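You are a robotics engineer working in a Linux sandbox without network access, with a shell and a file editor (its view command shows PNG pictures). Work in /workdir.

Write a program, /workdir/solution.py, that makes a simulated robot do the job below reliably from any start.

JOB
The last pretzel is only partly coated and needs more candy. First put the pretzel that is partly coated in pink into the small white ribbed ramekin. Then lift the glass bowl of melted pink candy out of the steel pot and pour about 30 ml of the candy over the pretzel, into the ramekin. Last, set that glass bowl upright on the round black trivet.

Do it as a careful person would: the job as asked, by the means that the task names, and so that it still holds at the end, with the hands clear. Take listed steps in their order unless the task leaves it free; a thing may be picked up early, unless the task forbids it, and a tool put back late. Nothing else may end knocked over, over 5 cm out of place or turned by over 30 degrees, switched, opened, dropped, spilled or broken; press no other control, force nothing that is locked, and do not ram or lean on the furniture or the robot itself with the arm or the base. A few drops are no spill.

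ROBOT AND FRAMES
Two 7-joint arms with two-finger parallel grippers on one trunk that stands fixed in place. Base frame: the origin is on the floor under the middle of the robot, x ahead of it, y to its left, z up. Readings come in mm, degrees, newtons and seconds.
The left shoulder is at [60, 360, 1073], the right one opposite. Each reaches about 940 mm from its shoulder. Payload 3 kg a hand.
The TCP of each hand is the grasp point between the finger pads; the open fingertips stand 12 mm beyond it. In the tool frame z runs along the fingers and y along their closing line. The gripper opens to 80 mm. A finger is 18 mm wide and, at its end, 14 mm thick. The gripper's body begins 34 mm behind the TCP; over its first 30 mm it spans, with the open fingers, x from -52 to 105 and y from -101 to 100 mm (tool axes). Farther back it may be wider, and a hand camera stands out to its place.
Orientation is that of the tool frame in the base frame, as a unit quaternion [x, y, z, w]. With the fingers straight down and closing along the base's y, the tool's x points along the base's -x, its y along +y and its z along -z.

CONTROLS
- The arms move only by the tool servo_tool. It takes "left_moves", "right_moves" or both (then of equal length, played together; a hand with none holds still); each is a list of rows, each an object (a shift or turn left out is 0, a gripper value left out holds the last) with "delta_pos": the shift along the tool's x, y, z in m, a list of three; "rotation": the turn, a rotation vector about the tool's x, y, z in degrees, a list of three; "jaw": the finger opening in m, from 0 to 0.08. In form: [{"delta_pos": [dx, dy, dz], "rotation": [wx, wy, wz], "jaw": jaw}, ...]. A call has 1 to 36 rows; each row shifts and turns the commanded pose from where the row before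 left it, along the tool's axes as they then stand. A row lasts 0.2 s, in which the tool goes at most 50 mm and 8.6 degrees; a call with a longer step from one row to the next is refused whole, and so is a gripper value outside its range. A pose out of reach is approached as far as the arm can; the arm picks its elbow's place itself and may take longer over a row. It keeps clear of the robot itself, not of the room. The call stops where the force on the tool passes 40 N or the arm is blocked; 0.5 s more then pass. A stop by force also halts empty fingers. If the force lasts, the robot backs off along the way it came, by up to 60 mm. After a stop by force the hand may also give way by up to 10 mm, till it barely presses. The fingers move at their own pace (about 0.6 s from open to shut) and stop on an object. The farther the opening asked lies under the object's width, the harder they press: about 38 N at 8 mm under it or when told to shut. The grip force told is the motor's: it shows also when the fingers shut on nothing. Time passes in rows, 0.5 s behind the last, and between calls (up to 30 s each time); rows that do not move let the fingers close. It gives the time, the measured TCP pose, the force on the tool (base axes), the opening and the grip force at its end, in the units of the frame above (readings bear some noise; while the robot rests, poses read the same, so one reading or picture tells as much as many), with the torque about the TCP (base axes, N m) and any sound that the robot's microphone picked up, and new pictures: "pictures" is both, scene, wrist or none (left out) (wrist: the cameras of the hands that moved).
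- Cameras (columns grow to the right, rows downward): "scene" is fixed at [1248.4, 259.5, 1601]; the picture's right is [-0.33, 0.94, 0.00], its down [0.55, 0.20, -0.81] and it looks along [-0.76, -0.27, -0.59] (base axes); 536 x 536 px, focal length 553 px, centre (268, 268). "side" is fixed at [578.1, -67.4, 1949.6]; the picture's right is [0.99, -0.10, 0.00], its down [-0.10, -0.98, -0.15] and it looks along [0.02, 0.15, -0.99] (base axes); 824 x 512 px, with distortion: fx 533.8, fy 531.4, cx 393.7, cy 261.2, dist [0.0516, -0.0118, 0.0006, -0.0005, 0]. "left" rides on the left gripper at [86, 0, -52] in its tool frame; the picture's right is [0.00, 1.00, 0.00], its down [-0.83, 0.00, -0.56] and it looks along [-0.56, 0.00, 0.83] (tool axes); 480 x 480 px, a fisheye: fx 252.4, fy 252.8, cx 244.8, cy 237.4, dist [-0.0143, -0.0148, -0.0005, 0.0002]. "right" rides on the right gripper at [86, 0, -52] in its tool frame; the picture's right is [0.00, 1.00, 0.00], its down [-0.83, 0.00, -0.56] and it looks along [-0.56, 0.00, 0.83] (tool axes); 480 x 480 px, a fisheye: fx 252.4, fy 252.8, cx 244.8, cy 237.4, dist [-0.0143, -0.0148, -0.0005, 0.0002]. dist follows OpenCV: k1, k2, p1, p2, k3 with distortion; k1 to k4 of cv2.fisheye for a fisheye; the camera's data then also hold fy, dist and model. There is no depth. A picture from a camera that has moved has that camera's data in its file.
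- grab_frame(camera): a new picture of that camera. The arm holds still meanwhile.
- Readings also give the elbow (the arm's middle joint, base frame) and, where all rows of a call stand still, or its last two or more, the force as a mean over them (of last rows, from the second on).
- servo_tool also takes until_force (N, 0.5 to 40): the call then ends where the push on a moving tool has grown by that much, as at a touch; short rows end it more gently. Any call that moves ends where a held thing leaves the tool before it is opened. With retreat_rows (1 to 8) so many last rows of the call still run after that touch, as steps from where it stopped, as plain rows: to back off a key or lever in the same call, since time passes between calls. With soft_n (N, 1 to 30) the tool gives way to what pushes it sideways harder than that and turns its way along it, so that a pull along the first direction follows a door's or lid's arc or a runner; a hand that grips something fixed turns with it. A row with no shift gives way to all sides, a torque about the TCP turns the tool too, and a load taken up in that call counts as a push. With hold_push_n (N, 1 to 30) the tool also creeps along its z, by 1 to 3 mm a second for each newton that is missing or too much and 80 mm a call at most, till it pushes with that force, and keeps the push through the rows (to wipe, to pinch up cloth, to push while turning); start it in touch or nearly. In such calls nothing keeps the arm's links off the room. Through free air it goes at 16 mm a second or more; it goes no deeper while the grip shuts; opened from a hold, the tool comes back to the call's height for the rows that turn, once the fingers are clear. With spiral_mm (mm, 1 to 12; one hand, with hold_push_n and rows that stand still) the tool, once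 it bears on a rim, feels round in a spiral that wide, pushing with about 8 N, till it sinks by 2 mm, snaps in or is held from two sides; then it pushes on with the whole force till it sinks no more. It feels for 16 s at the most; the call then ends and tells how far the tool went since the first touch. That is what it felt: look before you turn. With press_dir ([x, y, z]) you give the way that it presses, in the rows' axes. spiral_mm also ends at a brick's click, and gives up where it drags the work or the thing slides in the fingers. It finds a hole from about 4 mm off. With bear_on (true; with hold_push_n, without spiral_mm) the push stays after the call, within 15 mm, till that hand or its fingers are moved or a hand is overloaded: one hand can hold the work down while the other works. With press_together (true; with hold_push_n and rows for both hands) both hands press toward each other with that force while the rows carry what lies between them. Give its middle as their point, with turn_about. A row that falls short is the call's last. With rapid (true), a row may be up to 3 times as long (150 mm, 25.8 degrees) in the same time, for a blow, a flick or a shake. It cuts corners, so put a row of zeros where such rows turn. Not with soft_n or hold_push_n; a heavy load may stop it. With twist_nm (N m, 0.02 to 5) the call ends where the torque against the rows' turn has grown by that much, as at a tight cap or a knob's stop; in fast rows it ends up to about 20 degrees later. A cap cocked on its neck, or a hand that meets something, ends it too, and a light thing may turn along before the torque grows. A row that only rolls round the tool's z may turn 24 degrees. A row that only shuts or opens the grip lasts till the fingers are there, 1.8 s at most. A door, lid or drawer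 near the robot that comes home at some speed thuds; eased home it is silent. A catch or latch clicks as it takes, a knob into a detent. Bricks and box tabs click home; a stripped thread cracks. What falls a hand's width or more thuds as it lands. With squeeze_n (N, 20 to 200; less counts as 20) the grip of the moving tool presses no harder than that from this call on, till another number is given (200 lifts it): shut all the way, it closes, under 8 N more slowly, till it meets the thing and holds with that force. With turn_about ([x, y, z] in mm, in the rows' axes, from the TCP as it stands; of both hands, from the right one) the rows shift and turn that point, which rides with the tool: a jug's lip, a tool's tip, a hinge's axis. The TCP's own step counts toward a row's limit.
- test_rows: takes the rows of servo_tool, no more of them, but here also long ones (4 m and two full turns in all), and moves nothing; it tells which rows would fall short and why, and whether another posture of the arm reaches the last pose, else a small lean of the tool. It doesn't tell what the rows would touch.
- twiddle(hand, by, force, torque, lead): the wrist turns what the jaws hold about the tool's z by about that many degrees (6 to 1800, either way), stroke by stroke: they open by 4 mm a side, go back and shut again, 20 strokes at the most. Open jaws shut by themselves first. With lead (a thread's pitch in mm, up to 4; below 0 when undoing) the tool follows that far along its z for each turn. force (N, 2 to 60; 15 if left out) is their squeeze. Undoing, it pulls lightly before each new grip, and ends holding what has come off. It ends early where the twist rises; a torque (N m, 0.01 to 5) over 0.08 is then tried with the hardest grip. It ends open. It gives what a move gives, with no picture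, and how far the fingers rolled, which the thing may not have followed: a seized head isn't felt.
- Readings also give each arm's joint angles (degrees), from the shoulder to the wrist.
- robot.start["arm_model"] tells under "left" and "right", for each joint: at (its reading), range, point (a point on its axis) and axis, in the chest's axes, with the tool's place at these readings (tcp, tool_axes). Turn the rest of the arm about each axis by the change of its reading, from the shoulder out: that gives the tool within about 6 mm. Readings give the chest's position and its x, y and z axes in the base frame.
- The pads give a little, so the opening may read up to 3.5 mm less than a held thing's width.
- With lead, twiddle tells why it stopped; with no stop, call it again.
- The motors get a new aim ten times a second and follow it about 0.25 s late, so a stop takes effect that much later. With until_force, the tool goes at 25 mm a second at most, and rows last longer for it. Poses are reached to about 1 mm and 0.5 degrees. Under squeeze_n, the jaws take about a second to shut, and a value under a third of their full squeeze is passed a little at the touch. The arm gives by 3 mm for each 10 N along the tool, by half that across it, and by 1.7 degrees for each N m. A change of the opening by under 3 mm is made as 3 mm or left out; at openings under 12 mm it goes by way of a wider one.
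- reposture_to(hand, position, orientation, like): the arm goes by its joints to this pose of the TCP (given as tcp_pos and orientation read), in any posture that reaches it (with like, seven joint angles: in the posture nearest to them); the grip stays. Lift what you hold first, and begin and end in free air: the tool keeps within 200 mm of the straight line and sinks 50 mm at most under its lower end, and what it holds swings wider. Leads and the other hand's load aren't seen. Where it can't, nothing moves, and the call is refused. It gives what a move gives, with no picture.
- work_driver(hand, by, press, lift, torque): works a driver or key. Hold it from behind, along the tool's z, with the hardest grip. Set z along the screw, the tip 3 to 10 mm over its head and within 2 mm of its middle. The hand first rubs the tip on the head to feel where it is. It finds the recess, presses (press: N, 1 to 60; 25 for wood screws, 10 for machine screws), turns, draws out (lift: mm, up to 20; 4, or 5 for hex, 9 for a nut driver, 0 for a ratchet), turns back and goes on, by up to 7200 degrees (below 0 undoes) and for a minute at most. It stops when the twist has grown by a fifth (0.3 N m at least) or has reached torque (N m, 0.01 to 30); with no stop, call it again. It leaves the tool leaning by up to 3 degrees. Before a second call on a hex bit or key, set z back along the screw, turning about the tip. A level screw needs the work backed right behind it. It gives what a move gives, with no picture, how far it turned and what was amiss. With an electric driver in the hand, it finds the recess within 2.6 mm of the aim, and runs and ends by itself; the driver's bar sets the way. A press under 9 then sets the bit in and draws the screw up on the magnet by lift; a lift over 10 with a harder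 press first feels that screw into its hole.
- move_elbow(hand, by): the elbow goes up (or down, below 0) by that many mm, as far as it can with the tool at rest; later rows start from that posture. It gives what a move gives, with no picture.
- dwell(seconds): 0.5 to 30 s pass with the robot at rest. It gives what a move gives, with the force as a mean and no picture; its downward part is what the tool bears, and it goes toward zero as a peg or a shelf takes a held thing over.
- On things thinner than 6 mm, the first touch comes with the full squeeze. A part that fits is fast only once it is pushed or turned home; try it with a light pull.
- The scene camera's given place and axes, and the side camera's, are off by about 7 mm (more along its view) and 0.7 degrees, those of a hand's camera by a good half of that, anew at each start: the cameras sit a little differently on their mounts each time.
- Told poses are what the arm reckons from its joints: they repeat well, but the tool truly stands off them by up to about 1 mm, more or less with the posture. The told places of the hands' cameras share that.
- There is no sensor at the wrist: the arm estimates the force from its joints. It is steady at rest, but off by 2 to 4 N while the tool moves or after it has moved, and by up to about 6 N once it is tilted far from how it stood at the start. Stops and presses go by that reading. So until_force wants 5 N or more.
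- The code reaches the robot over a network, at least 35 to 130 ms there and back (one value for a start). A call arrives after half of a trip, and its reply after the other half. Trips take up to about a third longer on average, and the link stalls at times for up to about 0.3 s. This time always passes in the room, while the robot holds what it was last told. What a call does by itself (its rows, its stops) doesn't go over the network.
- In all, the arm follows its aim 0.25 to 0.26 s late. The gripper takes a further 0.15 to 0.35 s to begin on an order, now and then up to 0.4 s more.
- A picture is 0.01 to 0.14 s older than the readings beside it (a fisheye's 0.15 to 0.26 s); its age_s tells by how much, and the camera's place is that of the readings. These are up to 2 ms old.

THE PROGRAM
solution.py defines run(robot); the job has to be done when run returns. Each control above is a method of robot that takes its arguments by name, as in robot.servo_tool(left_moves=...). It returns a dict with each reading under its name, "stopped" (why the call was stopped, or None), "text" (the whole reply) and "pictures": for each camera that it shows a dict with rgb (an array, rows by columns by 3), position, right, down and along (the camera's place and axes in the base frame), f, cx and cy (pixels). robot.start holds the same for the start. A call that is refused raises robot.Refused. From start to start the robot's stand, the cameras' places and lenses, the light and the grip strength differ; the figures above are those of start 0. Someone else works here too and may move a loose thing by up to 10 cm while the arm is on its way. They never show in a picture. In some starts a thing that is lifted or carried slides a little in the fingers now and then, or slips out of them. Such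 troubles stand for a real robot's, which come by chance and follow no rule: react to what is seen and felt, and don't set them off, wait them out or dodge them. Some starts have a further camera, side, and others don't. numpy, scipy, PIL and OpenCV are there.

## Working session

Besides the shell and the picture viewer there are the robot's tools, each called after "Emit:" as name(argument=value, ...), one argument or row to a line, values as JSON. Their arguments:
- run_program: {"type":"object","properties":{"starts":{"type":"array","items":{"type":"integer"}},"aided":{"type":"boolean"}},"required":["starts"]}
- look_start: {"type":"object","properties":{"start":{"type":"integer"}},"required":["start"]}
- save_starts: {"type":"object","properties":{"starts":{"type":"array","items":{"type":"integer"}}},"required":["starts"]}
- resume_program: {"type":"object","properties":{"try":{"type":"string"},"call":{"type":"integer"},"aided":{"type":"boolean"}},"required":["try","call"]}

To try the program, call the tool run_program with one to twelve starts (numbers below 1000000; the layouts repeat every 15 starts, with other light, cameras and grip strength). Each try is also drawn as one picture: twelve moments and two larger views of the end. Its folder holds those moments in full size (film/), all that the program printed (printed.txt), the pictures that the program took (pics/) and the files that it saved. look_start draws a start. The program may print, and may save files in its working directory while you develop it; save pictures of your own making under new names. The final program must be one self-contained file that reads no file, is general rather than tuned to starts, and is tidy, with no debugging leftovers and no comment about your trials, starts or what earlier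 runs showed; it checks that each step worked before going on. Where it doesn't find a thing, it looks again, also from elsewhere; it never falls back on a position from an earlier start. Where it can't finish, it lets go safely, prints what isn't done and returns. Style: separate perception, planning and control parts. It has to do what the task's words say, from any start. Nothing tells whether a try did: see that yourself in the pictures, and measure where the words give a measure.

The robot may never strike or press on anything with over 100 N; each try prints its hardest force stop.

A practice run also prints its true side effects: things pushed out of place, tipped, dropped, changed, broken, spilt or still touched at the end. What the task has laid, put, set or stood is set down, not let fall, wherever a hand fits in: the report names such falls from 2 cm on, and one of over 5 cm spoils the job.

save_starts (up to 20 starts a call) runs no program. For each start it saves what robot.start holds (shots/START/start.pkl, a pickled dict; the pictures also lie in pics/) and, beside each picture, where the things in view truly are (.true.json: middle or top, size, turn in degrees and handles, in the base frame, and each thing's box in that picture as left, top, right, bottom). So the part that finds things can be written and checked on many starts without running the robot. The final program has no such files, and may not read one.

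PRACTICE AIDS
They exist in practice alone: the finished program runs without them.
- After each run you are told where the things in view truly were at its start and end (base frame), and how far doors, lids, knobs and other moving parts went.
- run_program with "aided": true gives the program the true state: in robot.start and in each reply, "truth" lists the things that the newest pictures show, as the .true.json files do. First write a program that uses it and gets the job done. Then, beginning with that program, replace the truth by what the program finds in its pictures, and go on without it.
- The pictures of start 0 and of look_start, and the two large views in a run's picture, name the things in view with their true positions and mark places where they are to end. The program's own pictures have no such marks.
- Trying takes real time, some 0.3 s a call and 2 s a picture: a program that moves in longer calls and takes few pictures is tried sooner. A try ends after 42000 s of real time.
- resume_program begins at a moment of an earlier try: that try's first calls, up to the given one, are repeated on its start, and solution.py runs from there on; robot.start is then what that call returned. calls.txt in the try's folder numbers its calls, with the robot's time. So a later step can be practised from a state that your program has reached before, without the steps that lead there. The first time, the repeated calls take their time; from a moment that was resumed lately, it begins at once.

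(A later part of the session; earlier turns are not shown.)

```bash
cd /workdir; cat src/50_job*
```

```text
# ======================================================================================
# The job
# ======================================================================================

TARGET_ML = 30.0
AFTERFLOW_S = 1.5  # how long the candy runs on once it is seen to be enough
CARRY_HEIGHT = 88.0  # of the bowl over its seat in the pot
ATTEMPTS = 4


class Job:
    """The left hand handles the bowl; the right one handles the pretzel and then watches the pour."""

    def __init__(self, robot):
        state = dict(robot.start)
        self.left, self.right = Arm(robot, "left", state), Arm(robot, "right", state)
        self.first_pictures = state["pictures"]
        self.counter = None
        self.pretzel = self.ramekin = self.trivet = self.candy = self.pot = None  # where each was last seen
        self.fill = None  # height of the candy over the bowl's foot
        self.grip_azimuth = None
        self.hold = None  # the bowl's pose in the left tool's frame, while it is held
        self.usual_hold = None  # what that would be had the bowl not slipped
        self.tilt = 0.0
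        self.aim = np.zeros(3)  # where the spout aims, from the middle of the ramekin
        self.poured = 0.0

    # ---- looking -------------------------------------------------------------------

    def survey(self):
        """Calibrates both hand cameras on the counter and notes roughly where everything is."""
        views, heights = {}, []
        for arm in (self.right, self.left):
            pictures = [self.first_pictures[arm.side]]
            for pose in survey_poses(arm.side):
                arm.move(pose)
                arm.look()
                pictures.append(arm.state["pictures"][arm.side])
            middle = arm.pose.pos + [60, 0, 0]
            rough = find_counter([Camera(p, None, arm.gap) for p in pictures], middle)
            arm.mount, height, agreeing = calibrate(pictures, arm.gap, middle, rough)
            if agreeing < 60:
                raise Mishap(f"the {arm.side} camera does not make out the counter")
            heights.append(height)
            views[arm] = Camera(pictures[-1], arm.mount, arm.gap), middle
        self.counter = float(np.mean(heights))
        camera, middle = views[self.right]
        self.trivet = self.locate(self.right, "trivet", self.see_trivet, middle, camera)
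        self.ramekin = self.locate(self.right, "ramekin", self.see_ramekin, middle, camera)
        self.pretzel = self.locate(self.right, "pretzel", self.see_pretzel, middle, camera)
        camera, middle = views[self.left]
        self.candy = self.locate(self.left, "bowl of candy", self.see_candy, middle, camera)

    def see_trivet(self, camera, near, reach):
        return find_trivet(camera, near, reach, self.counter)

    def see_ramekin(self, camera, near, reach):
        return find_ramekin(camera, near, reach, self.counter)

    def see_candy(self, camera, near, reach):
        return find_candy(camera, near, reach, self.counter + BOWL_RIM_IN_POT - BOWL_HEIGHT)

    def see_pretzel(self, camera, near, reach):
        """The pretzel, at the height of what it lies on."""
        for support, place, radius in ((TRIVET_TOP, self.trivet, TRIVET_RADIUS - 5),
                                       (RAMEKIN_TOP - RAMEKIN_DEPTH, self.ramekin, RAMEKIN_MOUTH), (0, near, np.inf)):
            pretzel = find_pretzel(camera, near, reach, self.counter + support + PRETZEL_THICKNESS / 2)
            if pretzel and level_distance(pretzel.pos, place) < radius:
                return pretzel
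        return None

    def locate(self, arm, name, see, near, camera=None):
        """Finds a thing in the picture given, or else from above its last place and from around that."""
        found = see(camera, near, 280) if camera else None
        level = self.counter + (110 if arm is self.left else 30)
        for spot in search_spots(at(near, level)):
            if found is not None:
                break
            view = view_from_above(arm.side, spot, 215)
            arm.rise_to(view.pos[2] - 30)
            arm.travel(view)
            found = see(arm.look(), spot, 180)
        if found is None:
            raise Mishap(f"the {name} is not to be seen")
        return found

    # ---- the pretzel ---------------------------------------------------------------

    def put_pretzel_into_ramekin(self):
        for _ in range(ATTEMPTS):
            try:
                self.pick_pretzel()
                self.lower_pretzel()
            except Mishap as mishap:
                print(f"Trying the pretzel again: {mishap}.")
                self.let_go_of_pretzel()
            self.ramekin = self.locate(self.right, "ramekin", self.see_ramekin, self.ramekin)
            self.pretzel = self.locate(self.right, "pretzel", self.see_pretzel, self.ramekin, self.right.glance())
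            if level_distance(self.pretzel.pos, self.ramekin) < RAMEKIN_FLOOR - 10:
                return
        raise Mishap("the pretzel could not be put into the ramekin")

    def pick_pretzel(self):
        arm = self.right
        arm.open(58)
        for _ in range(ATTEMPTS):
            aim = self.pretzel
            hover = hand_down(aim.pos + 60 * UP, pretzel_yaw(aim))
            arm.travel(hover, within=4)
            camera = arm.look()
            trivet = self.see_trivet(camera, self.trivet, 130)
            self.trivet = self.trivet if trivet is None else trivet
            self.pretzel = self.locate(arm, "pretzel", self.see_pretzel, aim.pos, camera)
            if level_distance(self.pretzel.pos, aim.pos) < 8 and arm.pose.distance(hover) < 5:
                break
        else:
            raise Mishap("the pretzel does not stay in one place")

        under = self.pretzel.pos + (FINGER_TIP - PRETZEL_THICKNESS / 2) * UP  # TCP with the fingertips on its support
        yaw = pretzel_yaw(self.pretzel)
        arm.move(hand_down(under + 14 * UP, yaw), step=15, within=3)
        seen = find_pretzel(arm.look(), under, 25, self.pretzel.pos[2])
        if seen is None or level_distance(seen.pos, under) > 8:
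            raise Mishap("the pretzel is no longer between the fingers")
        arm.feel_toward(hand_down(under - 7 * UP, yaw), force=5, step=1.5)
        if arm.pose.pos[2] > under[2] + 6:
            raise Mishap("the fingers met something beside the pretzel")
        arm.move(hand_down(at(under, arm.pose.pos[2] + 1.8), yaw))
        if not arm.pinch(43, 20):
            raise Mishap("the fingers missed the pretzel")
        arm.move(arm.pose.shifted(6 * UP), step=3)
        if arm.squeeze < 4 and not arm.pinch(arm.gap - LEAST_JAW_STEP - 0.5, 20):
            raise Mishap("the pretzel slipped out")

    def lower_pretzel(self):
        arm = self.right
        axes = hand_down(arm.pose.pos, pretzel_yaw(self.pretzel)).axes
        carry = self.ramekin[2] + 52
        arm.rise_to(carry, step=20)
        for _ in range(ATTEMPTS):
            aim = self.ramekin
            arm.move(Pose(at(aim, carry), axes), step=30, within=4)
            camera = arm.look()
            if arm.squeeze < 1:
                raise Mishap("the pretzel slipped out")
            self.ramekin = self.locate(arm, "ramekin", self.see_ramekin, aim, camera)
            if level_distance(self.ramekin, aim) < 8 and abs(arm.pose.pos[2] - carry) < 5:
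                break
        else:
            raise Mishap("the ramekin does not stay in one place")

        held = find_pretzel(camera, arm.pose.pos, 25, arm.pose.pos[2] - 10)
        overhang = np.clip((held.pos - arm.pose.pos) @ axes[:, 0], -4, 4) if held else 0.0
        mouth = Pose(self.ramekin - overhang * axes[:, 0], axes)
        arm.move(mouth.shifted(24 * UP), step=15, within=3)
        arm.feel_toward(mouth.shifted(-12 * UP), step=4)
        if arm.pose.pos[2] > mouth.pos[2] - 4:
            raise Mishap("the pretzel caught on the ramekin")
        arm.open(arm.gap + 4)
        arm.move(mouth.shifted(60 * UP), step=12)

    def let_go_of_pretzel(self):
        """Lays a pretzel that is still held back where it came from, and raises the open hand."""
        arm = self.right
        if arm.gap > 15 and arm.squeeze > 1:
            back = Pose(self.pretzel.pos + 9 * UP, arm.pose.axes)
            arm.rise_to(self.ramekin[2] + 45)
            arm.move(Pose(at(back.pos, arm.pose.pos[2]), back.axes))
            arm.feel_toward(back, step=5)
            arm.open(arm.gap + 10)
        arm.rise_to(self.ramekin[2] + 60)
        arm.open(58)

    # ---- the bowl ------------------------------------------------------------------

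    def lift_bowl(self):
        self.right.open(0)
        self.right.travel(parked("right", -90))
        self.find_bowl()
        for attempt in range(ATTEMPTS + 1):
            try:
                if attempt >= 2:
                    self.find_bowl(attempt - 2)
                self.grip_bowl()
                self.left.move(self.bowl_over_pot(10), step=4, spin=1.5)
                self.left.move(self.bowl_over_pot(CARRY_HEIGHT), step=12)
                self.check_hold()
                self.left.move(self.bowl_over_pot(CARRY_HEIGHT), step=8, spin=3)
                return
            except Mishap as mishap:
                print(f"Trying the bowl again: {mishap}.")
                self.leave_bowl_in_pot()
        raise Mishap("the bowl could not be lifted")

    def rim_in_pot(self):
        return at(self.candy, self.counter + BOWL_RIM_IN_POT)

    def bowl_over_pot(self, height):
        """Tool pose that holds the bowl that far above its seat in the pot."""
        return level_bowl(self.rim_in_pot() + height * UP, self.grip_azimuth, self.hold)

    def find_bowl(self, choice=0):
        """Looks at bowl and pot from above and chooses where to grip the rim."""
        for _ in range(ATTEMPTS):
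            aim = self.candy
            self.candy = self.locate(self.left, "bowl of candy", self.see_candy, aim)
            if level_distance(self.candy, aim) < 25:
                break
        pot = find_pot(self.left.glance(), self.candy, self.counter)
        self.pot = at(self.candy if pot is None else pot, self.counter + POT_TOP)
        self.fill = self.candy[2] - (self.rim_in_pot()[2] - BOWL_HEIGHT)
        azimuths = rim_grips(self.rim_in_pot(), self.pot)
        if not azimuths:
            raise Mishap("the bowl is out of reach")
        self.grip_azimuth = azimuths[choice % len(azimuths)]

    def grip_bowl(self):
        """Passes the rim's thick lip with the fingers well apart, then slides them down the wall and shuts them."""
        arm = self.left
        for _ in range(ATTEMPTS):
            aim = self.rim_in_pot()
            arm.move(rim_grip(aim, self.grip_azimuth).shifted(50 * UP), width=32)
            seen = find_candy(arm.look(), aim, 110, aim[2] - BOWL_HEIGHT, [self.fill])
            if seen is not None and level_distance(seen, aim) < 25:
                break
            self.find_bowl()
        else:
            raise Mishap("the bowl does not stay in one place")
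        self.candy = seen
        rim = self.rim_in_pot()
        grip = rim_grip(rim, self.grip_azimuth)
        over_lip = grip.shifted(3 * heading(self.grip_azimuth))
        arm.move(over_lip.shifted(20 * UP), step=20, within=3)
        arm.feel_toward(over_lip.shifted(-13 * UP), step=5)
        if arm.pose.pos[2] > rim[2] - 6:
            raise Mishap("the fingers did not get down over the rim")
        arm.move(Pose(at(grip.pos, arm.pose.pos[2] + 1), grip.axes), width=12.5)
        arm.feel_toward(grip.shifted(-grip_depth(self.fill) * UP), force=8, step=3)
        arm.shut()
        if not (1.5 < arm.gap < 9 and arm.pose.pos[2] < rim[2] - 14):
            raise Mishap("the fingers are not on the bowl's wall")
        self.hold = self.usual_hold = usual_hold(arm.pose, rim, self.grip_azimuth)

    def has_bowl(self):
        return self.hold is not None and self.left.gap > 1.5

    def check_hold(self):
        """Makes sure of the bowl and notes how it now lies in the fingers."""
        camera = self.left.look()
        if not self.has_bowl():
            raise Mishap("the bowl slipped out")
        self.hold = measure_hold(camera, self.usual_hold)

    def leave_bowl_in_pot(self):
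        arm = self.left
        if self.has_bowl():
            arm.feel_toward(self.bowl_over_pot(-15), force=10, step=4)
        self.hold = None
        if arm.pose.pos[2] < self.rim_in_pot()[2] + 20:
            arm.open(18)
            arm.rise_to(self.rim_in_pot()[2] + 30, step=15)

    def carry_bowl_back(self):
        above = self.bowl_over_pot(CARRY_HEIGHT)
        self.left.rise_to(above.pos[2], step=15)
        self.left.move(above, step=22, spin=5)

    # ---- the pour ------------------------------------------------------------------

    def pour_candy(self):
        for _ in range(ATTEMPTS):
            pour, way = self.take_up_watch()
            try:
                for pose in way:
                    self.left.move(pose, step=22, spin=5, within=5)
                self.check_hold()
                self.gauge(self.right.glance())
                self.pour_in_turns(pour)
                return
            except Mishap as mishap:
                if not self.has_bowl():
                    raise
                print(f"Lining up the pour again: {mishap}.")
                self.carry_bowl_back()
        raise Mishap(f"only {self.poured:.0f} ml could be poured")

    def take_up_watch(self):
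        """Plans the pour and brings the right camera to where it looks into the ramekin."""
        for _ in range(ATTEMPTS):
            aim = self.ramekin
            plan = plan_pour(self.left.pose, self.hold, aim, self.pot)
            if plan is None:
                raise Mishap("there is no pose from which to pour into the ramekin")
            watch = plan[0].watch(aim)
            self.right.travel(watch.shifted(50 * UP))
            self.right.move(watch, within=6)
            self.ramekin = self.locate(self.right, "ramekin", self.see_ramekin, aim, self.right.look())
            if level_distance(self.ramekin, aim) < 8 and self.right.pose.distance(watch) < 8:
                return plan
        raise Mishap("the ramekin does not stay in one place")

    def gauge(self, camera):
        """The candy in the ramekin, which has to be where it was."""
        rim, share = fit_ring([camera], self.ramekin, RAMEKIN_RIM, free_height=3, free_radius=0.01)
        if share < 0.4 or np.linalg.norm(rim - self.ramekin) > 6:
            raise Mishap("the ramekin has moved")
        return measure_mound(camera, rim)

    def pouring_pose(self, pour, tilt):
        return pour.tool(self.ramekin + self.aim, tilt, self.hold)

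    def tilt_bowl(self, pour, tilt, pace):
        """Tilts the bowl about its spout, by `pace` degrees a row, and then allows for any slip in the fingers."""
        tilts = np.linspace(self.tilt, tilt, int(np.ceil(abs(tilt - self.tilt) / pace)) + 1)
        self.tilt = tilt
        first, *rest = [self.pouring_pose(pour, t) for t in tilts]
        self.left.follow(path("left", self.left.pose, first, step=6, spin=2)[:-1] + [first] + rest)
        self.check_hold()
        self.left.move(self.pouring_pose(pour, tilt), step=5, spin=2)

    def pour_in_turns(self, pour):
        """Pours, tips the bowl back to let the candy settle, and tops up while there is too little."""
        self.tilt = READY_TILT
        brink = onset_tilt(self.fill) - 5 + self.poured / 10
        try:
            for _ in range(ATTEMPTS + 2):
                self.tilt_bowl(pour, brink, 1.5)
                self.let_candy_run(pour)
                brink = self.tilt - 2.5
                self.tilt_bowl(pour, self.tilt - 12, 4)
                self.poured = float(np.median([self.gauge(self.right.look()).ml for _ in range(3)]))
                if self.poured > TARGET_ML - 3.5:
                    return
            raise Mishap("too little candy runs out")
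        finally:
            if self.has_bowl():
                self.tilt_bowl(pour, READY_TILT - 5, 2.5)

    def let_candy_run(self, pour):
        """Tilts on slowly, keeping the stream on the middle of the ramekin, till enough is on its way."""
        gap, readings = self.left.gap, []
        while abs(self.left.gap - gap) < 1.2:
            mound = self.gauge(self.right.glance())
            readings.append((self.left.state["time_s"], mound.ml))
            ml, rate = trend(readings)
            self.poured = max(self.poured, ml)
            if ml + AFTERFLOW_S * rate > TARGET_ML:
                return
            if self.tilt > STEEPEST_TILT:
                raise Mishap("no more candy runs out")
            before = self.pouring_pose(pour, self.tilt)
            if ml > 3 and rate > 0.2:
                self.aim = np.clip(self.aim - np.clip(0.15 * mound.middle, -1, 1), -15, 15)
            self.tilt += tilt_step(ml, rate)
            self.left.follow([self.pouring_pose(pour, self.tilt)], before)

    # ---- the trivet ----------------------------------------------------------------

    def set_bowl_on_trivet(self):
        left, right = self.left, self.right
        right.rise_to(self.counter + 160)
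        for _ in range(ATTEMPTS):
            right.travel(trivet_watch(self.trivet))
            self.trivet = self.locate(right, "trivet", self.see_trivet, self.trivet, right.look())
            right.travel(trivet_watch(self.trivet))
            if self.stand_bowl_on_trivet():
                break
            left.rise_to(self.trivet[2] + 115, step=12)
        else:
            raise Mishap("the bowl does not come to stand on the trivet")
        left.open(21)
        self.hold = None
        left.rise_to(left.pose.pos[2] + 60, step=12)
        right.travel(parked("right", -90))
        left.move(view_from_above("left", self.trivet, 240))
        seen = find_candy(left.look(), self.trivet, 120, self.trivet[2])
        if seen is None or level_distance(seen, self.trivet) > 45:
            raise Mishap("the bowl is not seen on the trivet")

    def bowl_over_trivet(self, height):
        stand = plan_set_down(self.trivet, self.hold)
        if stand is None:
            raise Mishap("the trivet is out of reach")
        return stand.shifted(height * UP)

    def stand_bowl_on_trivet(self):
        """Lowers the bowl till it bears on the trivet; tells whether it does."""
        arm = self.left
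        arm.rise_to(self.bowl_over_trivet(65).pos[2], step=15)
        for height, step in ((65, 22), (24, 10)):
            arm.move(self.bowl_over_trivet(height), step, spin=4)
            self.check_hold()
            if self.trivet_has_moved():
                return False
        arm.move(self.bowl_over_trivet(12), step=6, spin=2)
        touched = arm.feel_toward(self.bowl_over_trivet(-14), force=10, step=1.5)
        return touched and not self.trivet_has_moved()

    def trivet_has_moved(self):
        seen = self.see_trivet(self.right.glance(), self.trivet, 120)
        return seen is not None and level_distance(seen, self.trivet) > 12

    # ---- the end -------------------------------------------------------------------

    def let_go(self):
        """Puts what the hands still hold back where it came from."""
        if self.has_bowl():
            self.carry_bowl_back()
            self.leave_bowl_in_pot()
        elif self.left.squeeze > 1:
            self.left.open(21)
        if self.right.gap > 15 and self.right.squeeze > 1:
            self.let_go_of_pretzel()

    def clear_hands(self):
        for arm in (self.left, self.right):
            park = parked(arm.side, _yaw_and_lean(arm.side, arm.pose.axes)[0])
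            arm.rise_to(park.pos[2] - 30)
            arm.move(park)


def run(robot):
    job = Job(robot)
    steps = [("finding the things", job.survey),
             ("putting the pretzel into the ramekin", job.put_pretzel_into_ramekin),
             ("lifting the bowl out of the pot", job.lift_bowl),
             ("pouring the candy", job.pour_candy),
             ("setting the bowl on the trivet", job.set_bowl_on_trivet)]
    try:
        while steps:
            steps[0][1]()
            steps.pop(0)
        print(f"Done, with about {job.poured:.0f} ml of candy poured.")
    except (Mishap, robot.Refused) as mishap:
        print(f"Stopped, because {mishap}. Not done: {'; '.join(name for name, _ in steps)}.")
    try:
        job.let_go()
        job.clear_hands()
    except (Mishap, robot.Refused) as mishap:
        print(f"The hands could not be cleared, because {mishap}.")
```

```bash
cd /workdir; cat dev/wrap.py dev/u.py dev/lg.sh dev/pourplot.py
```

```text
# ---------------- development wrapper (not part of the final program) ----------------
import pickle as _pk, builtins as _b, sys as _sys, traceback as _tb
_log = open('log.txt', 'w')
def LOG(*a):
    _log.write(' '.join(str(x) for x in a) + '\n'); _log.flush()
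def print(*a):
    LOG('PRINT', *a)
    if not str(a[0]).startswith('tilt'): _b.print(*a)
_count = [0]; _job = [None]
class _Spy:
    def __init__(s, robot): s.r = robot; s.start = robot.start; s.Refused = robot.Refused; s.n = 0; s.last = dict(robot.start)
    def __getattr__(s, name):
        f = getattr(s.r, name)
        def call(**kw):
            r = f(**kw); s.n += 1; s.last.update(r)
            who = [fr.name for fr in _tb.extract_stack()[:-1] if fr.name not in ('_play', 'follow', 'call')][-2:]
            sides = [h for h in ('left', 'right') if h + '_moves' in kw]
            for h in sides:
                p = Pose(np.array(r[h + '_tcp_pos']), Rotation.from_quat(r[h + '_orientation']).as_matrix())
                yaw, lean = _yaw_and_lean(h, p.axes)
                LOG(s.n, '/'.join(who), h[0], len(kw[h + '_moves']), 't%.1f' % r['time_s'], p.pos.tolist(), 'yaw %.1f' % yaw, np.round(lean[:2], 1).tolist(), 'F', r[h + '_wrist_force'], 'gap', r[h + '_finger_gap'], r[h + '_gripper_force'], 'spare %.0f' % spare_reach(h, p), r['stopped'] or '')
            for c, p in r.get('pictures', {}).items():
                j = _job[0]
                extra = dict(truth=r.get('truth'), t=s.last['time_s'], who=who, gap=s.last[c + '_finger_gap'], mount=getattr(j, c).mount if j else None, counter=j.counter,
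                             left=(s.last['left_tcp_pos'], s.last['left_orientation']), hold=None if j.hold is None else (j.usual_hold.pos, j.usual_hold.axes), held=None if j.hold is None else (j.hold.pos, j.hold.axes), aim=j.aim, ramekin=j.ramekin, tilt=j.tilt, trivet=j.trivet)
                _pk.dump(dict(p, **extra), open('k_%03d_%s.pkl' % (s.n, c), 'wb'))
                T = {t['name']: t for t in r.get('truth') or []}
                LOG(s.n, '/'.join(who), 'PIC', c, *['%s %s y%s t%s' % (n[:5], T[n]['centre'], T[n]['yaw'], T[n]['tilt']) for n in ('pink dipped pretzel', 'ramekin', 'glass dipping bowl', 'trivet') if n in T])
            return r
        return call
_init = Job.__init__
def _init2(self, robot):
    _init(self, robot); _job[0] = self
Job.__init__ = _init2
def WEIGH(job):
    R = job.right; Q = DOWN; R.open(22)
    k = job.ramekin
    for el, az in ((58, 263), (42, 263), (88, 180), (42, 180)):
        c = k - 15 * UP
        R.rise_to(1080); R.travel(view_pose(c + 185 * (np.cos(np.radians(el)) * heading(az) + np.sin(np.radians(el)) * UP), c, heading(az) - UP)); R.look()
    R.rise_to(1080); k = job.locate(R, 'ramekin', job.see_ramekin, job.ramekin)
    scale = np.array([_x0[0] + 25, -565])
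    g = np.array([k[0], k[1] - 42, 953.])
    R.travel(Pose(g + [0, 0, 110], Q)); R.open(22); R.move(Pose(g + [0, 0, 30], Q)); R.move(Pose(g, Q), step=8)
    R.shut(); R.move(Pose(g + [0, 0, 70], Q), step=15)
    h = np.array([scale[0] + 15, scale[1] - 42, 953. + 19])
    R.move(Pose(g + [100, -100, 110], Q), step=25); R.move(Pose(h + [60, 0, 90], Q), step=25); R.move(Pose(h + [0, 0, 30], Q), step=25); R.move(Pose(h, Q), step=8); R.open(22); R.move(Pose(h + [0, 0, 60], Q))
    c = np.array([scale[0] - 60, scale[1], 933.])
    R.move(view_pose(c + [-60, 0, 150], c, heading(0.), 10)); cam = R.look()
    from PIL import Image
    Image.fromarray(cam.rgb).save('scale.png')
_trend = trend
def trend(readings):
    r = _trend(readings); j = _job[0]
    LOG('POUR t %.1f tilt %.2f raw %.1f ml %.1f rate %.2f aim %s' % (readings[-1][0], j.tilt, readings[-1][1], r[0], r[1], np.round(j.aim[:2], 1).tolist()))
    return r
def DRY():
    def dry(self, pour):
        self.tilt = READY_TILT
        self.tilt_bowl(pour, 30, 1.5); self.check_hold(); self.gauge(self.right.glance())
        self.tilt_bowl(pour, 39, 1.5); self.left.robot.dwell(seconds=DEV.get('wait', 1))
        self.check_hold(); self.right.glance(); self.tilt_bowl(pour, 10, 2.5)
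    Job.pour_in_turns = dry
_x0 = [0]
_sv = Job.survey
def _sv2(self):
    _sv(self); _x0[0] = 560 + 50 * round((self.trivet[0] - 560) / 50)
    if 'targets' in DEV:
        globals()['TARGET_ML'] = DEV['targets'][int(self.counter * 1e6) % len(DEV['targets'])]; LOG('TARGET', TARGET_ML)
Job.survey = _sv2
_run = run
def run(robot):
    spy = _Spy(robot)
    try:
        _run(spy)
        j = _job[0]; LOG('JOB', j.counter, j.left.mount, j.right.mount, j.fill, j.candy, j.ramekin, j.trivet)
        if DEV.get('weigh'): WEIGH(j)
    except Exception:
        _b.print(_tb.format_exc()[-900:])
import pickle, json, glob, time, sys
from PIL import Image
for f in sorted(glob.glob('/workdir/src/[0-3]*.py')): exec(open(f).read())
def pk(f): return pickle.load(open(f,'rb'))
def png(f):
    d=json.load(open(f[:-4]+'.json')); d['rgb']=np.array(Image.open(f).convert('RGB')); return d
def tr(p): return {t['name']:t for t in p['truth']}
def circ(c,r,n=200): return np.array(c,float)+r*heading(np.linspace(0,360,n))
def draw(cam, curves, sc=3, crop=None):
    im=cv2.resize(cam.rgb,None,fx=sc,fy=sc,interpolation=cv2.INTER_CUBIC)
    for pts,col in curves:
        for p in (cam.project(pts)+0.5)*sc-0.5: cv2.circle(im,(int(round(p[0])),int(round(p[1]))),1,col,-1)
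    if crop: im=im[max(0,crop[1])*sc:crop[3]*sc,max(0,crop[0])*sc:crop[2]*sc]
    return im
def grid(ims, cols, out):
    h=max(i.shape[0] for i in ims); w=max(i.shape[1] for i in ims)
    W=np.zeros((h*((len(ims)+cols-1)//cols),w*cols,3),np.uint8)
    for k,i in enumerate(ims):
        i=np.clip(i,0,255).astype(np.uint8)
        if i.ndim==2: i=np.dstack([i]*3)
        W[(k//cols)*h:(k//cols)*h+i.shape[0],(k%cols)*w:(k%cols)*w+i.shape[1]]=i
    Image.fromarray(W).save(out)
np.set_printoptions(precision=2,suppress=True,linewidth=160)
COLS=[(220,0,0),(0,150,0),(0,0,230),(200,130,0),(150,0,180),(0,160,170),(90,90,90),(240,100,160)]
def plot(series, title='', size=(380,230), dots=False, lim=None):
    im=np.full((size[1],size[0],3),255,np.uint8)
    xs=np.concatenate([np.asarray(s[0],float) for s in series]); ys=np.concatenate([np.asarray(s[1],float) for s in series])
    x0,x1,y0,y1=lim or (np.nanmin(xs),np.nanmax(xs),np.nanmin(ys),np.nanmax(ys)+1e-9)
    f=lambda x,y:(int(40+(x-x0)/(x1-x0)*(size[0]-50)),int(size[1]-20-(y-y0)/(y1-y0)*(size[1]-40)))
    def ticks(a,b):
        st=10**np.floor(np.log10((b-a)/4)); st*=[m for m in (1,2,5,10) if (b-a)/(st*m)<9][0]
        return np.arange(np.ceil(a/st)*st,b,st)
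    for x in ticks(x0,x1): cv2.line(im,f(x,y0),f(x,y1),(220,220,220)); cv2.putText(im,'%g'%round(x,4),(f(x,y0)[0]-8,size[1]-5),0,0.35,(0,0,0))
    for y in ticks(y0,y1): cv2.line(im,f(x0,y),f(x1,y),(220,220,220)); cv2.putText(im,'%g'%round(y,4),(2,f(x0,y)[1]+4),0,0.35,(0,0,0))
    for k,(x,y) in enumerate(series):
        P=[f(a,b) for a,b in zip(x,y) if np.isfinite(a+b)]
        if dots: [cv2.circle(im,p,2,COLS[k%8],-1) for p in P]
        else: cv2.polylines(im,[np.array(P,np.int32)],False,COLS[k%8],1,cv2.LINE_AA)
    cv2.putText(im,title,(45,13),0,0.45,(0,0,0)); return im
def cam_of(f):
    p=pk(f); return Camera(p,p['mount'],p['gap']),p
def left_of(p): return Pose(np.array(p['left'][0],float),Rotation.from_quat(p['left'][1]).as_matrix())
#!/bin/bash
# usage: lg.sh run_dir from_pattern [to_pattern]
sed -n "/$2/,/${3:-ZZZZ}/p" runs/$1/log.txt | grep -v "look [lr] 2" | sed 's/, /,/g; s/\.0\b//g; s/stopped in row/STOP/; s/ hand): the force.*//' | cut -c1-${W:-170}
exec(open('/workdir/dev/u.py').read())
ims=[]
for r in sorted(glob.glob('runs/%s*'%sys.argv[1])):
    P=np.array([[float(x) for x in (l.split()[2],l.split()[4],l.split()[6],l.split()[8],l.split()[10])]+eval(l.split('aim')[1]) for l in open(r+'/log.txt') if l.startswith('POUR')])
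    if not len(P): continue
    t=P[:,0]-P[0,0]
    ims.append(plot([(t,P[:,2]),(t,P[:,3]),(t,P[:,4]*5),(t,(P[:,1]-35)*2),(t,P[:,5]),(t,P[:,6])],r[5:]+' raw ml 5rate 2(tilt-35) aim',size=(400,260)))
grid(ims,min(len(ims),4),'v/a.png')
```

```bash
cd /workdir; W=200 dev/lg.sh 020_start24 "pick_pretzel" "lift_bowl" | head -70; cat runs/020_start24/printed.txt; ls runs/020_start24 | head -20
```

```text
17 pick_pretzel/open r 1 t46.5 [619.8,-209.8,1169.8] yaw 175.2 [0.3,25] F [-0.4,0.1,-1.1] gap 58 0.1 spare 213 
18 travel/move r 16 t50.3 [659.8,-207.6,998] yaw 92.1 [-0.2,-0.2] F [0.2,-0.8,-1.3] gap 58 0 spare 154 
19 pick_pretzel/look PIC right pink  [660,-209,937] y-90 t0 ramek [750,-60,938] y-90 t0 glass [690,277,1038] y-90 t0 trive [660,-210,924] y-90 t0
20 pick_pretzel/move r 5 t53 [659.5,-207.1,958.4] yaw 91.1 [-0,-0.2] F [0.5,1,-1.5] gap 58 0 spare 161 
21 pick_pretzel/look PIC right pink  [660,-209,937] y-90 t0 ramek [750,-60,938] y-90 t0 glass [690,277,1038] y-90 t0 trive [660,-210,924] y-90 t0
22 pick_pretzel/feel_toward r 17 t57.2 [659.2,-207,945.7] yaw 91.1 [-0,-0.2] F [0.1,-0.4,-0.2] gap 58 0 spare 164 STOP 13 (right
23 pick_pretzel/move r 2 t58.1 [659.8,-207.8,946.9] yaw 91.8 [0.1,0.6] F [-1.2,0.8,-0.4] gap 58 0 spare 162 
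24 pick_pretzel/pinch r 1 t59.3 [659.8,-208,947.8] yaw 91.8 [0.1,0.6] F [-1.1,1.6,-0.8] gap 43.2 0 spare 162 
25 pick_pretzel/pinch r 1 t60.5 [659.8,-207.9,947.8] yaw 91.8 [0.1,0.6] F [-1.2,1.4,-0.5] gap 40 0 spare 162 
26 pick_pretzel/pinch r 1 t61.8 [659.8,-208,947.7] yaw 91.8 [0.1,0.6] F [-1.1,1.5,-0.8] gap 37.2 0 spare 162 
27 pick_pretzel/pinch r 1 t63 [659.8,-207.9,947.7] yaw 91.8 [0.1,0.6] F [-0.9,1.5,-0.9] gap 34 0.1 spare 162 
28 pick_pretzel/pinch r 1 t64.3 [659.8,-207.9,947.7] yaw 91.8 [0.1,0.6] F [-1,1.2,-0.9] gap 31.2 9.8 spare 162 
29 pick_pretzel/move r 4 t65.1 [659.8,-207.8,950.2] yaw 91.8 [0.1,0.6] F [-0.8,0.6,-0.8] gap 30.4 0 spare 162 STOP 2 (right hand): the held thing left the tool; the commanded pose is now the measured 
PRINT Trying the pretzel again: the right arm was stopped: STOP 2 (right hand): the held thing left the tool; the commanded pose is now the measured one.
30 rise_to/move r 5 t66.7 [659.8,-207.8,1019.8] yaw 91.8 [0.1,0.6] F [-0.3,0.3,-2.2] gap 30.8 0.7 spare 147 
31 let_go_of_pretzel/open r 1 t67.8 [659.9,-207.9,1020] yaw 91.8 [0.1,0.6] F [-0.2,0.2,-1.7] gap 57.6 0.1 spare 146 
32 rise_to/move r 2 t68.8 [659.9,-207.8,1047.4] yaw 91.8 [0,0.5] F [-0.6,0.8,-2.5] gap 57.6 0.1 spare 139 
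33 travel/move r 17 t72.8 [694.8,-59.1,1075.4] yaw 179.8 [0.4,24.2] F [0.3,-0.7,-1.7] gap 57.6 0 spare 132 
34 locate/look PIC right pink  [659,-209,937] y-91 t0 ramek [750,-60,938] y-90 t0 glass [690,277,1038] y-90 t0 trive [660,-210,924] y-90 t0
35 put_pretzel_into_ramekin/glance PIC right pink  [659,-209,937] y-91 t0 ramek [750,-60,938] y-90 t0 glass [690,277,1038] y-90 t0 trive [660,-210,924] y-90 t0
36 pick_pretzel/open r 1 t74.8 [694.5,-58.8,1075.6] yaw 179.8 [0.3,24.2] F [0.5,-0.8,-1.6] gap 57.6 0.1 spare 132 
37 travel/move r 17 t78.8 [657.2,-208.3,997.4] yaw 88.9 [0.1,0.1] F [-0.1,0.1,-0.6] gap 57.6 0.1 spare 155 
38 pick_pretzel/look PIC right pink  [659,-209,937] y-91 t0 ramek [750,-60,938] y-90 t0 glass [690,277,1038] y-90 t0 trive [660,-210,924] y-90 t0
39 pick_pretzel/move r 5 t81.5 [658.8,-206.5,957.8] yaw 89.8 [-0.2,-0.2] F [-1,0.4,0.1] gap 57.6 0 spare 163 
40 pick_pretzel/look PIC right pink  [659,-209,937] y-91 t0 ramek [750,-60,938] y-90 t0 glass [690,277,1038] y-90 t0 trive [660,-210,924] y-90 t0
41 pick_pretzel/feel_toward r 17 t85.8 [658.3,-206.4,945.5] yaw 90.3 [-0.1,-0.2] F [0.4,0.6,-0.2] gap 57.6 0 spare 165 STOP 14 (right
42 pick_pretzel/move r 2 t86.8 [658.9,-207.1,947.6] yaw 89.7 [0.2,0.1] F [0.3,1,-1.3] gap 57.6 0.1 spare 163 
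43 pick_pretzel/pinch r 1 t88.2 [658.6,-206.8,947.2] yaw 90.3 [0.2,0.1] F [-0.4,1.5,-1.4] gap 42.6 0.2 spare 163 
44 pick_pretzel/pinch r 1 t89.4 [658.6,-206.8,947.2] yaw 90.3 [0.2,0.1] F [-0.5,1.3,-1.4] gap 39.6 0.1 spare 163 
45 pick_pretzel/pinch r 1 t90.7 [658.6,-206.8,947.2] yaw 90.3 [0.2,0.1] F [-0.3,1.5,-1.4] gap 36.6 0.2 spare 163 
46 pick_pretzel/pinch r 1 t91.9 [658.6,-206.8,947.2] yaw 90.3 [0.2,0.1] F [-0.5,1.4,-1.4] gap 33.6 0.1 spare 163 
47 pick_pretzel/pinch r 1 t93.2 [658.6,-206.8,947.3] yaw 90.3 [0.2,0.1] F [-0.4,1.6,-1.4] gap 30.8 0.8 spare 163 
48 pick_pretzel/pinch r 1 t94.1 [658.6,-206.8,947.2] yaw 90.3 [0.2,0.1] F [-0.6,1.5,-1.6] gap 29 7.8 spare 163 
49 pinch/open r 1 t95.4 [658.6,-206.8,947.2] yaw 90.3 [0.2,0.1] F [-0.5,1.5,-1.5] gap 31.8 0.1 spare 163 
50 pick_pretzel/pinch r 1 t96.3 [658.6,-206.8,947.2] yaw 90.3 [0.2,0.1] F [-0.6,1.5,-1.7] gap 28.4 5.9 spare 163 
51 pinch/open r 1 t97.1 [658.6,-206.8,947.2] yaw 90.3 [0.2,0.1] F [-0.5,1.4,-1.6] gap 28.4 5.7 spare 163 
52 pick_pretzel/pinch r 1 t98.2 [658.6,-206.8,947.2] yaw 90.3 [0.2,0.1] F [-0.4,1.7,-1.7] gap 27.6 13.9 spare 163 
53 pick_pretzel/move r 4 t99.6 [658.7,-206.6,953] yaw 90.3 [0.2,0.1] F [0.1,-0.1,-1.4] gap 27.6 14 spare 162 
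54 rise_to/move r 5 t101.1 [658.1,-206.8,1012.2] yaw 90.3 [0.2,0.1] F [-1.2,0.8,-1.4] gap 27.6 13.7 spare 150 
55 lower_pretzel/move r 8 t103.4 [750.8,-60.3,1012.2] yaw 89.6 [-0.2,0.3] F [-1,-0.1,-0.8] gap 27.6 14.5 spare 19 
56 lower_pretzel/look PIC right pink  [750,-60,1002] y-89 t0 ramek [750,-60,938] y-90 t0 glass [690,277,1038] y-90 t0 trive [660,-210,924] y-90 t0
57 lower_pretzel/move r 4 t105.8 [749.8,-61.2,985.2] yaw 90.2 [0.1,-0.1] F [-0.4,0.2,-0.4] gap 27.6 13.6 spare 25 
58 lower_pretzel/feel_toward r 12 t108.8 [750.1,-61.5,949.4] yaw 90.2 [0.1,-0.1] F [0.3,-0.7,0.1] gap 27.6 13.6 spare 31 
59 lower_pretzel/open r 1 t109.9 [750.1,-61.5,949.5] yaw 90.2 [0.1,-0.1] F [0.3,-0.9,0.2] gap 31.6 0.1 spare 31 
60 lower_pretzel/move r 8 t112.1 [748.7,-61,1020.9] yaw 90.2 [0.1,-0.1] F [0.2,0.2,-1.4] gap 31.6 0 spare 19 
61 rise_to/move r 2 t113 [748.6,-61,1047.3] yaw 90.2 [0.1,-0.1] F [0.2,0.8,-1.3] gap 31.6 0.1 spare 13 
62 travel/move r 17 t117 [692.4,-59.4,1076.7] yaw 180.2 [0.1,24.5] F [0.1,-1.1,-0.6] gap 31.6 0 spare 135 
63 locate/look PIC right pink  [750,-61,928] y-89 t0 ramek [750,-60,938] y-90 t0 glass [690,277,1038] y-90 t0 trive [660,-210,924] y-90 t0
64 put_pretzel_into_ramekin/glance PIC right pink  [750,-61,928] y-89 t0 ramek [750,-60,938] y-90 t0 glass [690,277,1038] y-90 t0 trive [660,-210,924] y-90 t0
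65 lift_bowl/open r 1 t120.2 [692.3,-59.2,1076.6] yaw 180.1 [0,24.4] F [0.1,-1,-0.5] gap 0 27.3 spare 135 
Trying the pretzel again: the right arm was stopped: stopped in row 2 (right hand): the held thing left the tool; the commanded pose is now the measured one.
Done, with about 34 ml of candy poured.
_to(1080); R.travel(view_pose(c + 185 * (np.cos(np.radians(el)) * heading(az) + np.sin(np.radians(el)) * UP), c, heading(az) - UP)); R.look()
                     ~~~~~~~~^^^^^^^^^^^^^^^^^^^^^^^^^^^^^^^^^^^^^^^^^^^^^^^^^^^^^^^^^^^^^^^^^^^^^^^^^^^^^^^^^^^^^^^^^^^^^^^^^^^^^^^^^^^^^^^^
  File "solution.py", line 825, in travel
    self.move(last, within=within)
    ~~~~~~~~~^^^^^^^^^^^^^^^^^^^^^
  File "solution.py", line 815, in move
    self.follow(path(self.side, self.pose, goal, step, spin), width=width)
    ~~~~~~~~~~~^^^^^^^^^^^^^^^^^^^^^^^^^^^^^^^^^^^^^^^^^^^^^^^^^^^^^^^^^^^
  File "solution.py", line 811, in follow
    raise Mishap(f"the {self.side} arm was stopped: {stopped}")
<run_path>.Mishap: the right arm was stopped: stopped in row 12 (right hand): the force on the tool passed its limit at 48 N (the readings are from after the stop); the commanded pose is now the measured one

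calls.txt
film
film.png
k_002_right.pkl
k_004_right.pkl
k_006_right.pkl
k_008_right.pkl
k_010_left.pkl
k_012_left.pkl
k_014_left.pkl
k_016_left.pkl
k_019_right.pkl
k_021_right.pkl
k_034_right.pkl
k_035_right.pkl
k_038_right.pkl
k_040_right.pkl
k_056_right.pkl
k_063_right.pkl
k_064_right.pkl
```

```bash
cd /workdir; printf 'def run(robot):\n    robot.dwell(seconds=0.5)\n' > solution.py; head -5 runs/020_start24/calls.txt; sed -n 26,31p runs/020_start24/calls.txt | cut -c1-200
```

```text
1 1.6 s servo_tool
2 2.5 s servo_tool
3 6.3 s servo_tool
4 7.2 s servo_tool
5 11.8 s servo_tool
26 61.8 s servo_tool
27 63.0 s servo_tool
28 64.3 s servo_tool
29 65.1 s servo_tool
30 66.7 s servo_tool
31 67.8 s servo_tool
```

Emit:
resume_program(
  try="020_start24",
  call=51,
)

```text
start 24: the program ran to its end; ended at 98 s after 1 calls; force stops 0; side effects: dipped broken; dipped is still touched; picture: runs/021_start24/film.png
truly, at the start (base frame, mm): pink dipped pretzel middle [660.0, -209.0, 937.0], turned -90.0 degrees; ramekin middle [750.0, -60.0, 938.0], turned -90.0 degrees; glass dipping bowl middle [690.0, 277.0, 1038.0], turned -90.0 degrees; trivet middle [660.0, -210.0, 924.0], turned -90.0 degrees; steamer insert middle [699.0, 280.0, 1025.0], turned -79.0 degrees; small glass bowl middle [668.0, 105.0, 934.0], turned -90.0 degrees; steel pot middle [698.0, 280.0, 988.0], turned -80.0 degrees; ribbed spoon middle [681.0, 20.0, 923.0], turned -6.0 degrees; parchment sheet middle [741.0, 26.0, 917.0], its own corners [[589.0, 300.0, 915.0], [596.0, -271.0, 926.0], [890.0, -192.0, 945.0], [894.0, 300.0, 915.0]], 99% lying open; parchment box lid middle [883.0, -237.0, 956.0], turned to -0.0 degrees (shut 0.0, open 150.0); parchment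 paper box middle [883.0, -237.0, 935.0], turned -143.0 degrees; kitchen towel middle [739.0, 395.0, 917.0], its own corners [[573.0, 566.0, 917.0], [619.0, 198.0, 917.0], [903.0, 224.0, 917.0], [865.0, 588.0, 917.0]], 100% lying open
truly, at the end (base frame, mm): pink dipped pretzel middle [658.0, -206.0, 937.0], turned -89.0 degrees; ramekin middle [750.0, -60.0, 938.0], turned -90.0 degrees; glass dipping bowl middle [690.0, 277.0, 1038.0], turned -90.0 degrees; trivet middle [660.0, -210.0, 924.0], turned -90.0 degrees; steamer insert middle [699.0, 280.0, 1025.0], turned -79.0 degrees; parchment box lid middle [883.0, -237.0, 956.0], turned to -0.0 degrees (shut 0.0, open 150.0); parchment paper box middle [883.0, -237.0, 935.0], turned -143.0 degrees; ribbed spoon middle [681.0, 20.0, 923.0], turned -6.0 degrees; parchment sheet middle [741.0, 26.0, 917.0], its own corners [[589.0, 300.0, 915.0], [596.0, -271.0, 926.0], [888.0, -188.0, 952.0], [894.0, 300.0, 915.0]], 99% lying open; steel pot middle [698.0, 280.0, 988.0], turned -80.0 degrees; fourth island drawer middle [783.0, -422.0, 778.0], slid to 0.0 (shut 0.0, open 420.0); small glass bowl middle [667.0, 104.0, 934.0], turned -91.0 degrees; kitchen timer middle [920.0, -430.0, 932.0], turned -105.0 degrees; dial middle [920.0, -430.0, 963.0], turned to 0.0 degrees (shut 0.0, open 355.0); third island drawer middle [783.0, 69.0, 778.0], slid to 0.0 (shut 0.0, open 420.0); kitchen towel middle [739.0, 395.0, 917.0], its own corners [[573.0, 566.0, 917.0], [619.0, 198.0, 917.0], [903.0, 224.0, 917.0], [865.0, 588.0, 917.0]], 100% lying open
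truly, parts that move: parchment box lid turns from 0 (shut) to 150 (open) degrees: -0 at the start, -0 to -0 on the way, -0 at the end; dial turns from 0 (shut) to 355 (open) degrees: 0 at the start, 0 to 0 on the way, 0 at the end; fourth island drawer slides from 0 (shut) to 420 (open) mm: 0 at the start, 0 to 0 on the way, 0 at the end; third island drawer slides from 0 (shut) to 420 (open) mm: 0 at the start, 0 to 0 on the way, 0 at the end
```

Emit:
resume_program(
  try="020_start24",
  call=28,
)

```text
start 24: the program ran to its end; ended at 65 s after 1 calls; force stops 0; side effects: dipped broken; dipped is still touched; picture: runs/022_start24/film.png
truly, at the start (base frame, mm): pink dipped pretzel middle [660.0, -209.0, 937.0], turned -90.0 degrees; ramekin middle [750.0, -60.0, 938.0], turned -90.0 degrees; glass dipping bowl middle [690.0, 277.0, 1038.0], turned -90.0 degrees; trivet middle [660.0, -210.0, 924.0], turned -90.0 degrees; steamer insert middle [699.0, 280.0, 1025.0], turned -79.0 degrees; small glass bowl middle [668.0, 105.0, 934.0], turned -90.0 degrees; steel pot middle [698.0, 280.0, 988.0], turned -80.0 degrees; ribbed spoon middle [681.0, 20.0, 923.0], turned -6.0 degrees; parchment sheet middle [741.0, 26.0, 917.0], its own corners [[589.0, 300.0, 915.0], [596.0, -271.0, 926.0], [890.0, -192.0, 945.0], [894.0, 300.0, 915.0]], 99% lying open; parchment box lid middle [883.0, -237.0, 956.0], turned to -0.0 degrees (shut 0.0, open 150.0); parchment paper box middle [883.0, -237.0, 935.0], turned -143.0 degrees; kitchen towel middle [739.0, 395.0, 917.0], its own corners [[573.0, 566.0, 917.0], [619.0, 198.0, 917.0], [903.0, 224.0, 917.0], [865.0, 588.0, 917.0]], 100% lying open
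truly, at the end (base frame, mm): pink dipped pretzel middle [659.0, -209.0, 937.0], turned -91.0 degrees; ramekin middle [750.0, -60.0, 938.0], turned -90.0 degrees; glass dipping bowl middle [690.0, 277.0, 1038.0], turned -90.0 degrees; trivet middle [660.0, -210.0, 924.0], turned -90.0 degrees; steamer insert middle [699.0, 280.0, 1025.0], turned -79.0 degrees; parchment box lid middle [883.0, -237.0, 956.0], turned to -0.0 degrees (shut 0.0, open 150.0); parchment paper box middle [883.0, -237.0, 935.0], turned -143.0 degrees; ribbed spoon middle [681.0, 20.0, 923.0], turned -6.0 degrees; parchment sheet middle [741.0, 26.0, 918.0], its own corners [[589.0, 300.0, 915.0], [596.0, -271.0, 926.0], [888.0, -188.0, 952.0], [894.0, 300.0, 915.0]], 99% lying open; steel pot middle [698.0, 280.0, 988.0], turned -80.0 degrees; fourth island drawer middle [783.0, -422.0, 778.0], slid to 0.0 (shut 0.0, open 420.0); small glass bowl middle [668.0, 105.0, 934.0], turned -90.0 degrees; kitchen timer middle [920.0, -430.0, 932.0], turned -105.0 degrees; dial middle [920.0, -430.0, 963.0], turned to 0.0 degrees (shut 0.0, open 355.0); third island drawer middle [783.0, 69.0, 778.0], slid to 0.0 (shut 0.0, open 420.0); kitchen towel middle [739.0, 395.0, 917.0], its own corners [[573.0, 566.0, 917.0], [619.0, 198.0, 917.0], [903.0, 224.0, 917.0], [865.0, 588.0, 917.0]], 100% lying open
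truly, parts that move: parchment box lid turns from 0 (shut) to 150 (open) degrees: -0 at the start, -0 to -0 on the way, -0 at the end; dial turns from 0 (shut) to 355 (open) degrees: 0 at the start, 0 to 0 on the way, 0 at the end; fourth island drawer slides from 0 (shut) to 420 (open) mm: 0 at the start, 0 to 0 on the way, 0 at the end; third island drawer slides from 0 (shut) to 420 (open) mm: 0 at the start, 0 to 0 on the way, 0 at the end
```

Emit:
resume_program(
  try="020_start24",
  call=27,
)

```text
start 24: the program ran to its end; ended at 64 s after 1 calls; force stops 0; side effects: none; picture: runs/023_start24/film.png
truly, at the start (base frame, mm): pink dipped pretzel middle [660.0, -209.0, 937.0], turned -90.0 degrees; ramekin middle [750.0, -60.0, 938.0], turned -90.0 degrees; glass dipping bowl middle [690.0, 277.0, 1038.0], turned -90.0 degrees; trivet middle [660.0, -210.0, 924.0], turned -90.0 degrees; steamer insert middle [699.0, 280.0, 1025.0], turned -79.0 degrees; small glass bowl middle [668.0, 105.0, 934.0], turned -90.0 degrees; steel pot middle [698.0, 280.0, 988.0], turned -80.0 degrees; ribbed spoon middle [681.0, 20.0, 923.0], turned -6.0 degrees; parchment sheet middle [741.0, 26.0, 917.0], its own corners [[589.0, 300.0, 915.0], [596.0, -271.0, 926.0], [890.0, -192.0, 945.0], [894.0, 300.0, 915.0]], 99% lying open; parchment box lid middle [883.0, -237.0, 956.0], turned to -0.0 degrees (shut 0.0, open 150.0); parchment paper box middle [883.0, -237.0, 935.0], turned -143.0 degrees; kitchen towel middle [739.0, 395.0, 917.0], its own corners [[573.0, 566.0, 917.0], [619.0, 198.0, 917.0], [903.0, 224.0, 917.0], [865.0, 588.0, 917.0]], 100% lying open
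truly, at the end (base frame, mm): pink dipped pretzel middle [659.0, -209.0, 937.0], turned -89.0 degrees; ramekin middle [750.0, -60.0, 938.0], turned -90.0 degrees; glass dipping bowl middle [690.0, 277.0, 1038.0], turned -90.0 degrees; trivet middle [660.0, -210.0, 924.0], turned -90.0 degrees; steamer insert middle [699.0, 280.0, 1025.0], turned -79.0 degrees; parchment box lid middle [883.0, -237.0, 956.0], turned to -0.0 degrees (shut 0.0, open 150.0); parchment paper box middle [883.0, -237.0, 935.0], turned -143.0 degrees; ribbed spoon middle [681.0, 20.0, 923.0], turned -6.0 degrees; parchment sheet middle [741.0, 26.0, 918.0], its own corners [[589.0, 300.0, 915.0], [596.0, -271.0, 926.0], [888.0, -188.0, 952.0], [894.0, 300.0, 915.0]], 99% lying open; steel pot middle [698.0, 280.0, 988.0], turned -80.0 degrees; fourth island drawer middle [783.0, -422.0, 778.0], slid to 0.0 (shut 0.0, open 420.0); small glass bowl middle [668.0, 105.0, 934.0], turned -90.0 degrees; kitchen timer middle [920.0, -430.0, 932.0], turned -105.0 degrees; dial middle [920.0, -430.0, 963.0], turned to 0.0 degrees (shut 0.0, open 355.0); third island drawer middle [783.0, 69.0, 778.0], slid to 0.0 (shut 0.0, open 420.0); kitchen towel middle [739.0, 395.0, 917.0], its own corners [[573.0, 566.0, 917.0], [619.0, 198.0, 917.0], [903.0, 224.0, 917.0], [865.0, 588.0, 917.0]], 100% lying open
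truly, parts that move: parchment box lid turns from 0 (shut) to 150 (open) degrees: -0 at the start, -0 to -0 on the way, -0 at the end; dial turns from 0 (shut) to 355 (open) degrees: 0 at the start, 0 to 0 on the way, 0 at the end; fourth island drawer slides from 0 (shut) to 420 (open) mm: 0 at the start, 0 to 0 on the way, 0 at the end; third island drawer slides from 0 (shut) to 420 (open) mm: 0 at the start, 0 to 0 on the way, 0 at the end
```

```bash
cd /workdir; for r in 014_start24 016_start24 018_start24 019_start24; do echo == $r; grep -E "pinch|shut|grip|pick_pretzel/(move|feel)" runs/$r/log.txt | grep " r " | sed 's/, /,/g; s/\.0\b//g; s/stopped in row/STOP/; s/ hand): the.*//' | awk '{print $1,$2,$6,$8,$(NF>14?13:13),$14,$15,$17,$18}' | head -20; done
```

```text
== 014_start24
20 pick_pretzel/move [659.3,-206.7,957.2] 91 58 0.1 spare  
22 pick_pretzel/feel_toward [658.9,-206.8,945.7] 91 58 0.1 spare STOP 12
23 pick_pretzel/move [659.6,-207.8,949.6] 91 58 0.1 spare  
24 pick_pretzel/shut [659.5,-207.5,949.6] 91.1 30.2 16.1 spare  
== 016_start24
== 018_start24
20 pick_pretzel/move [659.3,-207.7,957] 91.8 58 0 spare  
22 pick_pretzel/feel_toward [659.4,-208,945.5] 91.8 58 0.1 spare STOP 13
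23 pick_pretzel/move [659.2,-208,947] 92.3 58 0 spare  
24 pick_pretzel/pinch [659.2,-208,947.1] 92.3 43.2 0.1 spare  
25 pick_pretzel/pinch [659.2,-208,947.1] 92.3 40 0 spare  
26 pick_pretzel/pinch [659.2,-208,947.1] 92.3 37.2 0 spare  
27 pick_pretzel/pinch [659.2,-208,947.1] 92.3 34 0.1 spare  
28 pick_pretzel/pinch [659.2,-208,947] 92.3 31.2 10.1 spare  
39 pick_pretzel/move [658.8,-207.5,956] 90.5 58.4 0.1 spare  
41 pick_pretzel/feel_toward [658.6,-207.8,945.6] 91 58.4 0.2 spare STOP 12
42 pick_pretzel/move [658.7,-207.9,946.8] 91 58.4 0 spare  
43 pick_pretzel/pinch [658.7,-207.9,946.7] 91 43.4 0.1 spare  
44 pick_pretzel/pinch [658.7,-207.9,946.7] 91 39.4 0.1 spare  
45 pick_pretzel/pinch [658.7,-207.9,946.7] 91 36.4 0 spare  
46 pick_pretzel/pinch [658.7,-207.9,946.7] 91 33.4 0 spare  
47 pick_pretzel/pinch [658.7,-207.9,946.7] 91 30.8 1.4 spare  
48 pick_pretzel/pinch [658.7,-207.9,946.7] 91 28.4 4.9 spare  
== 019_start24grep: runs/016_start24/log.txt: No such file or directory
grep: runs/019_start24/log.txt: No such file or directory
```

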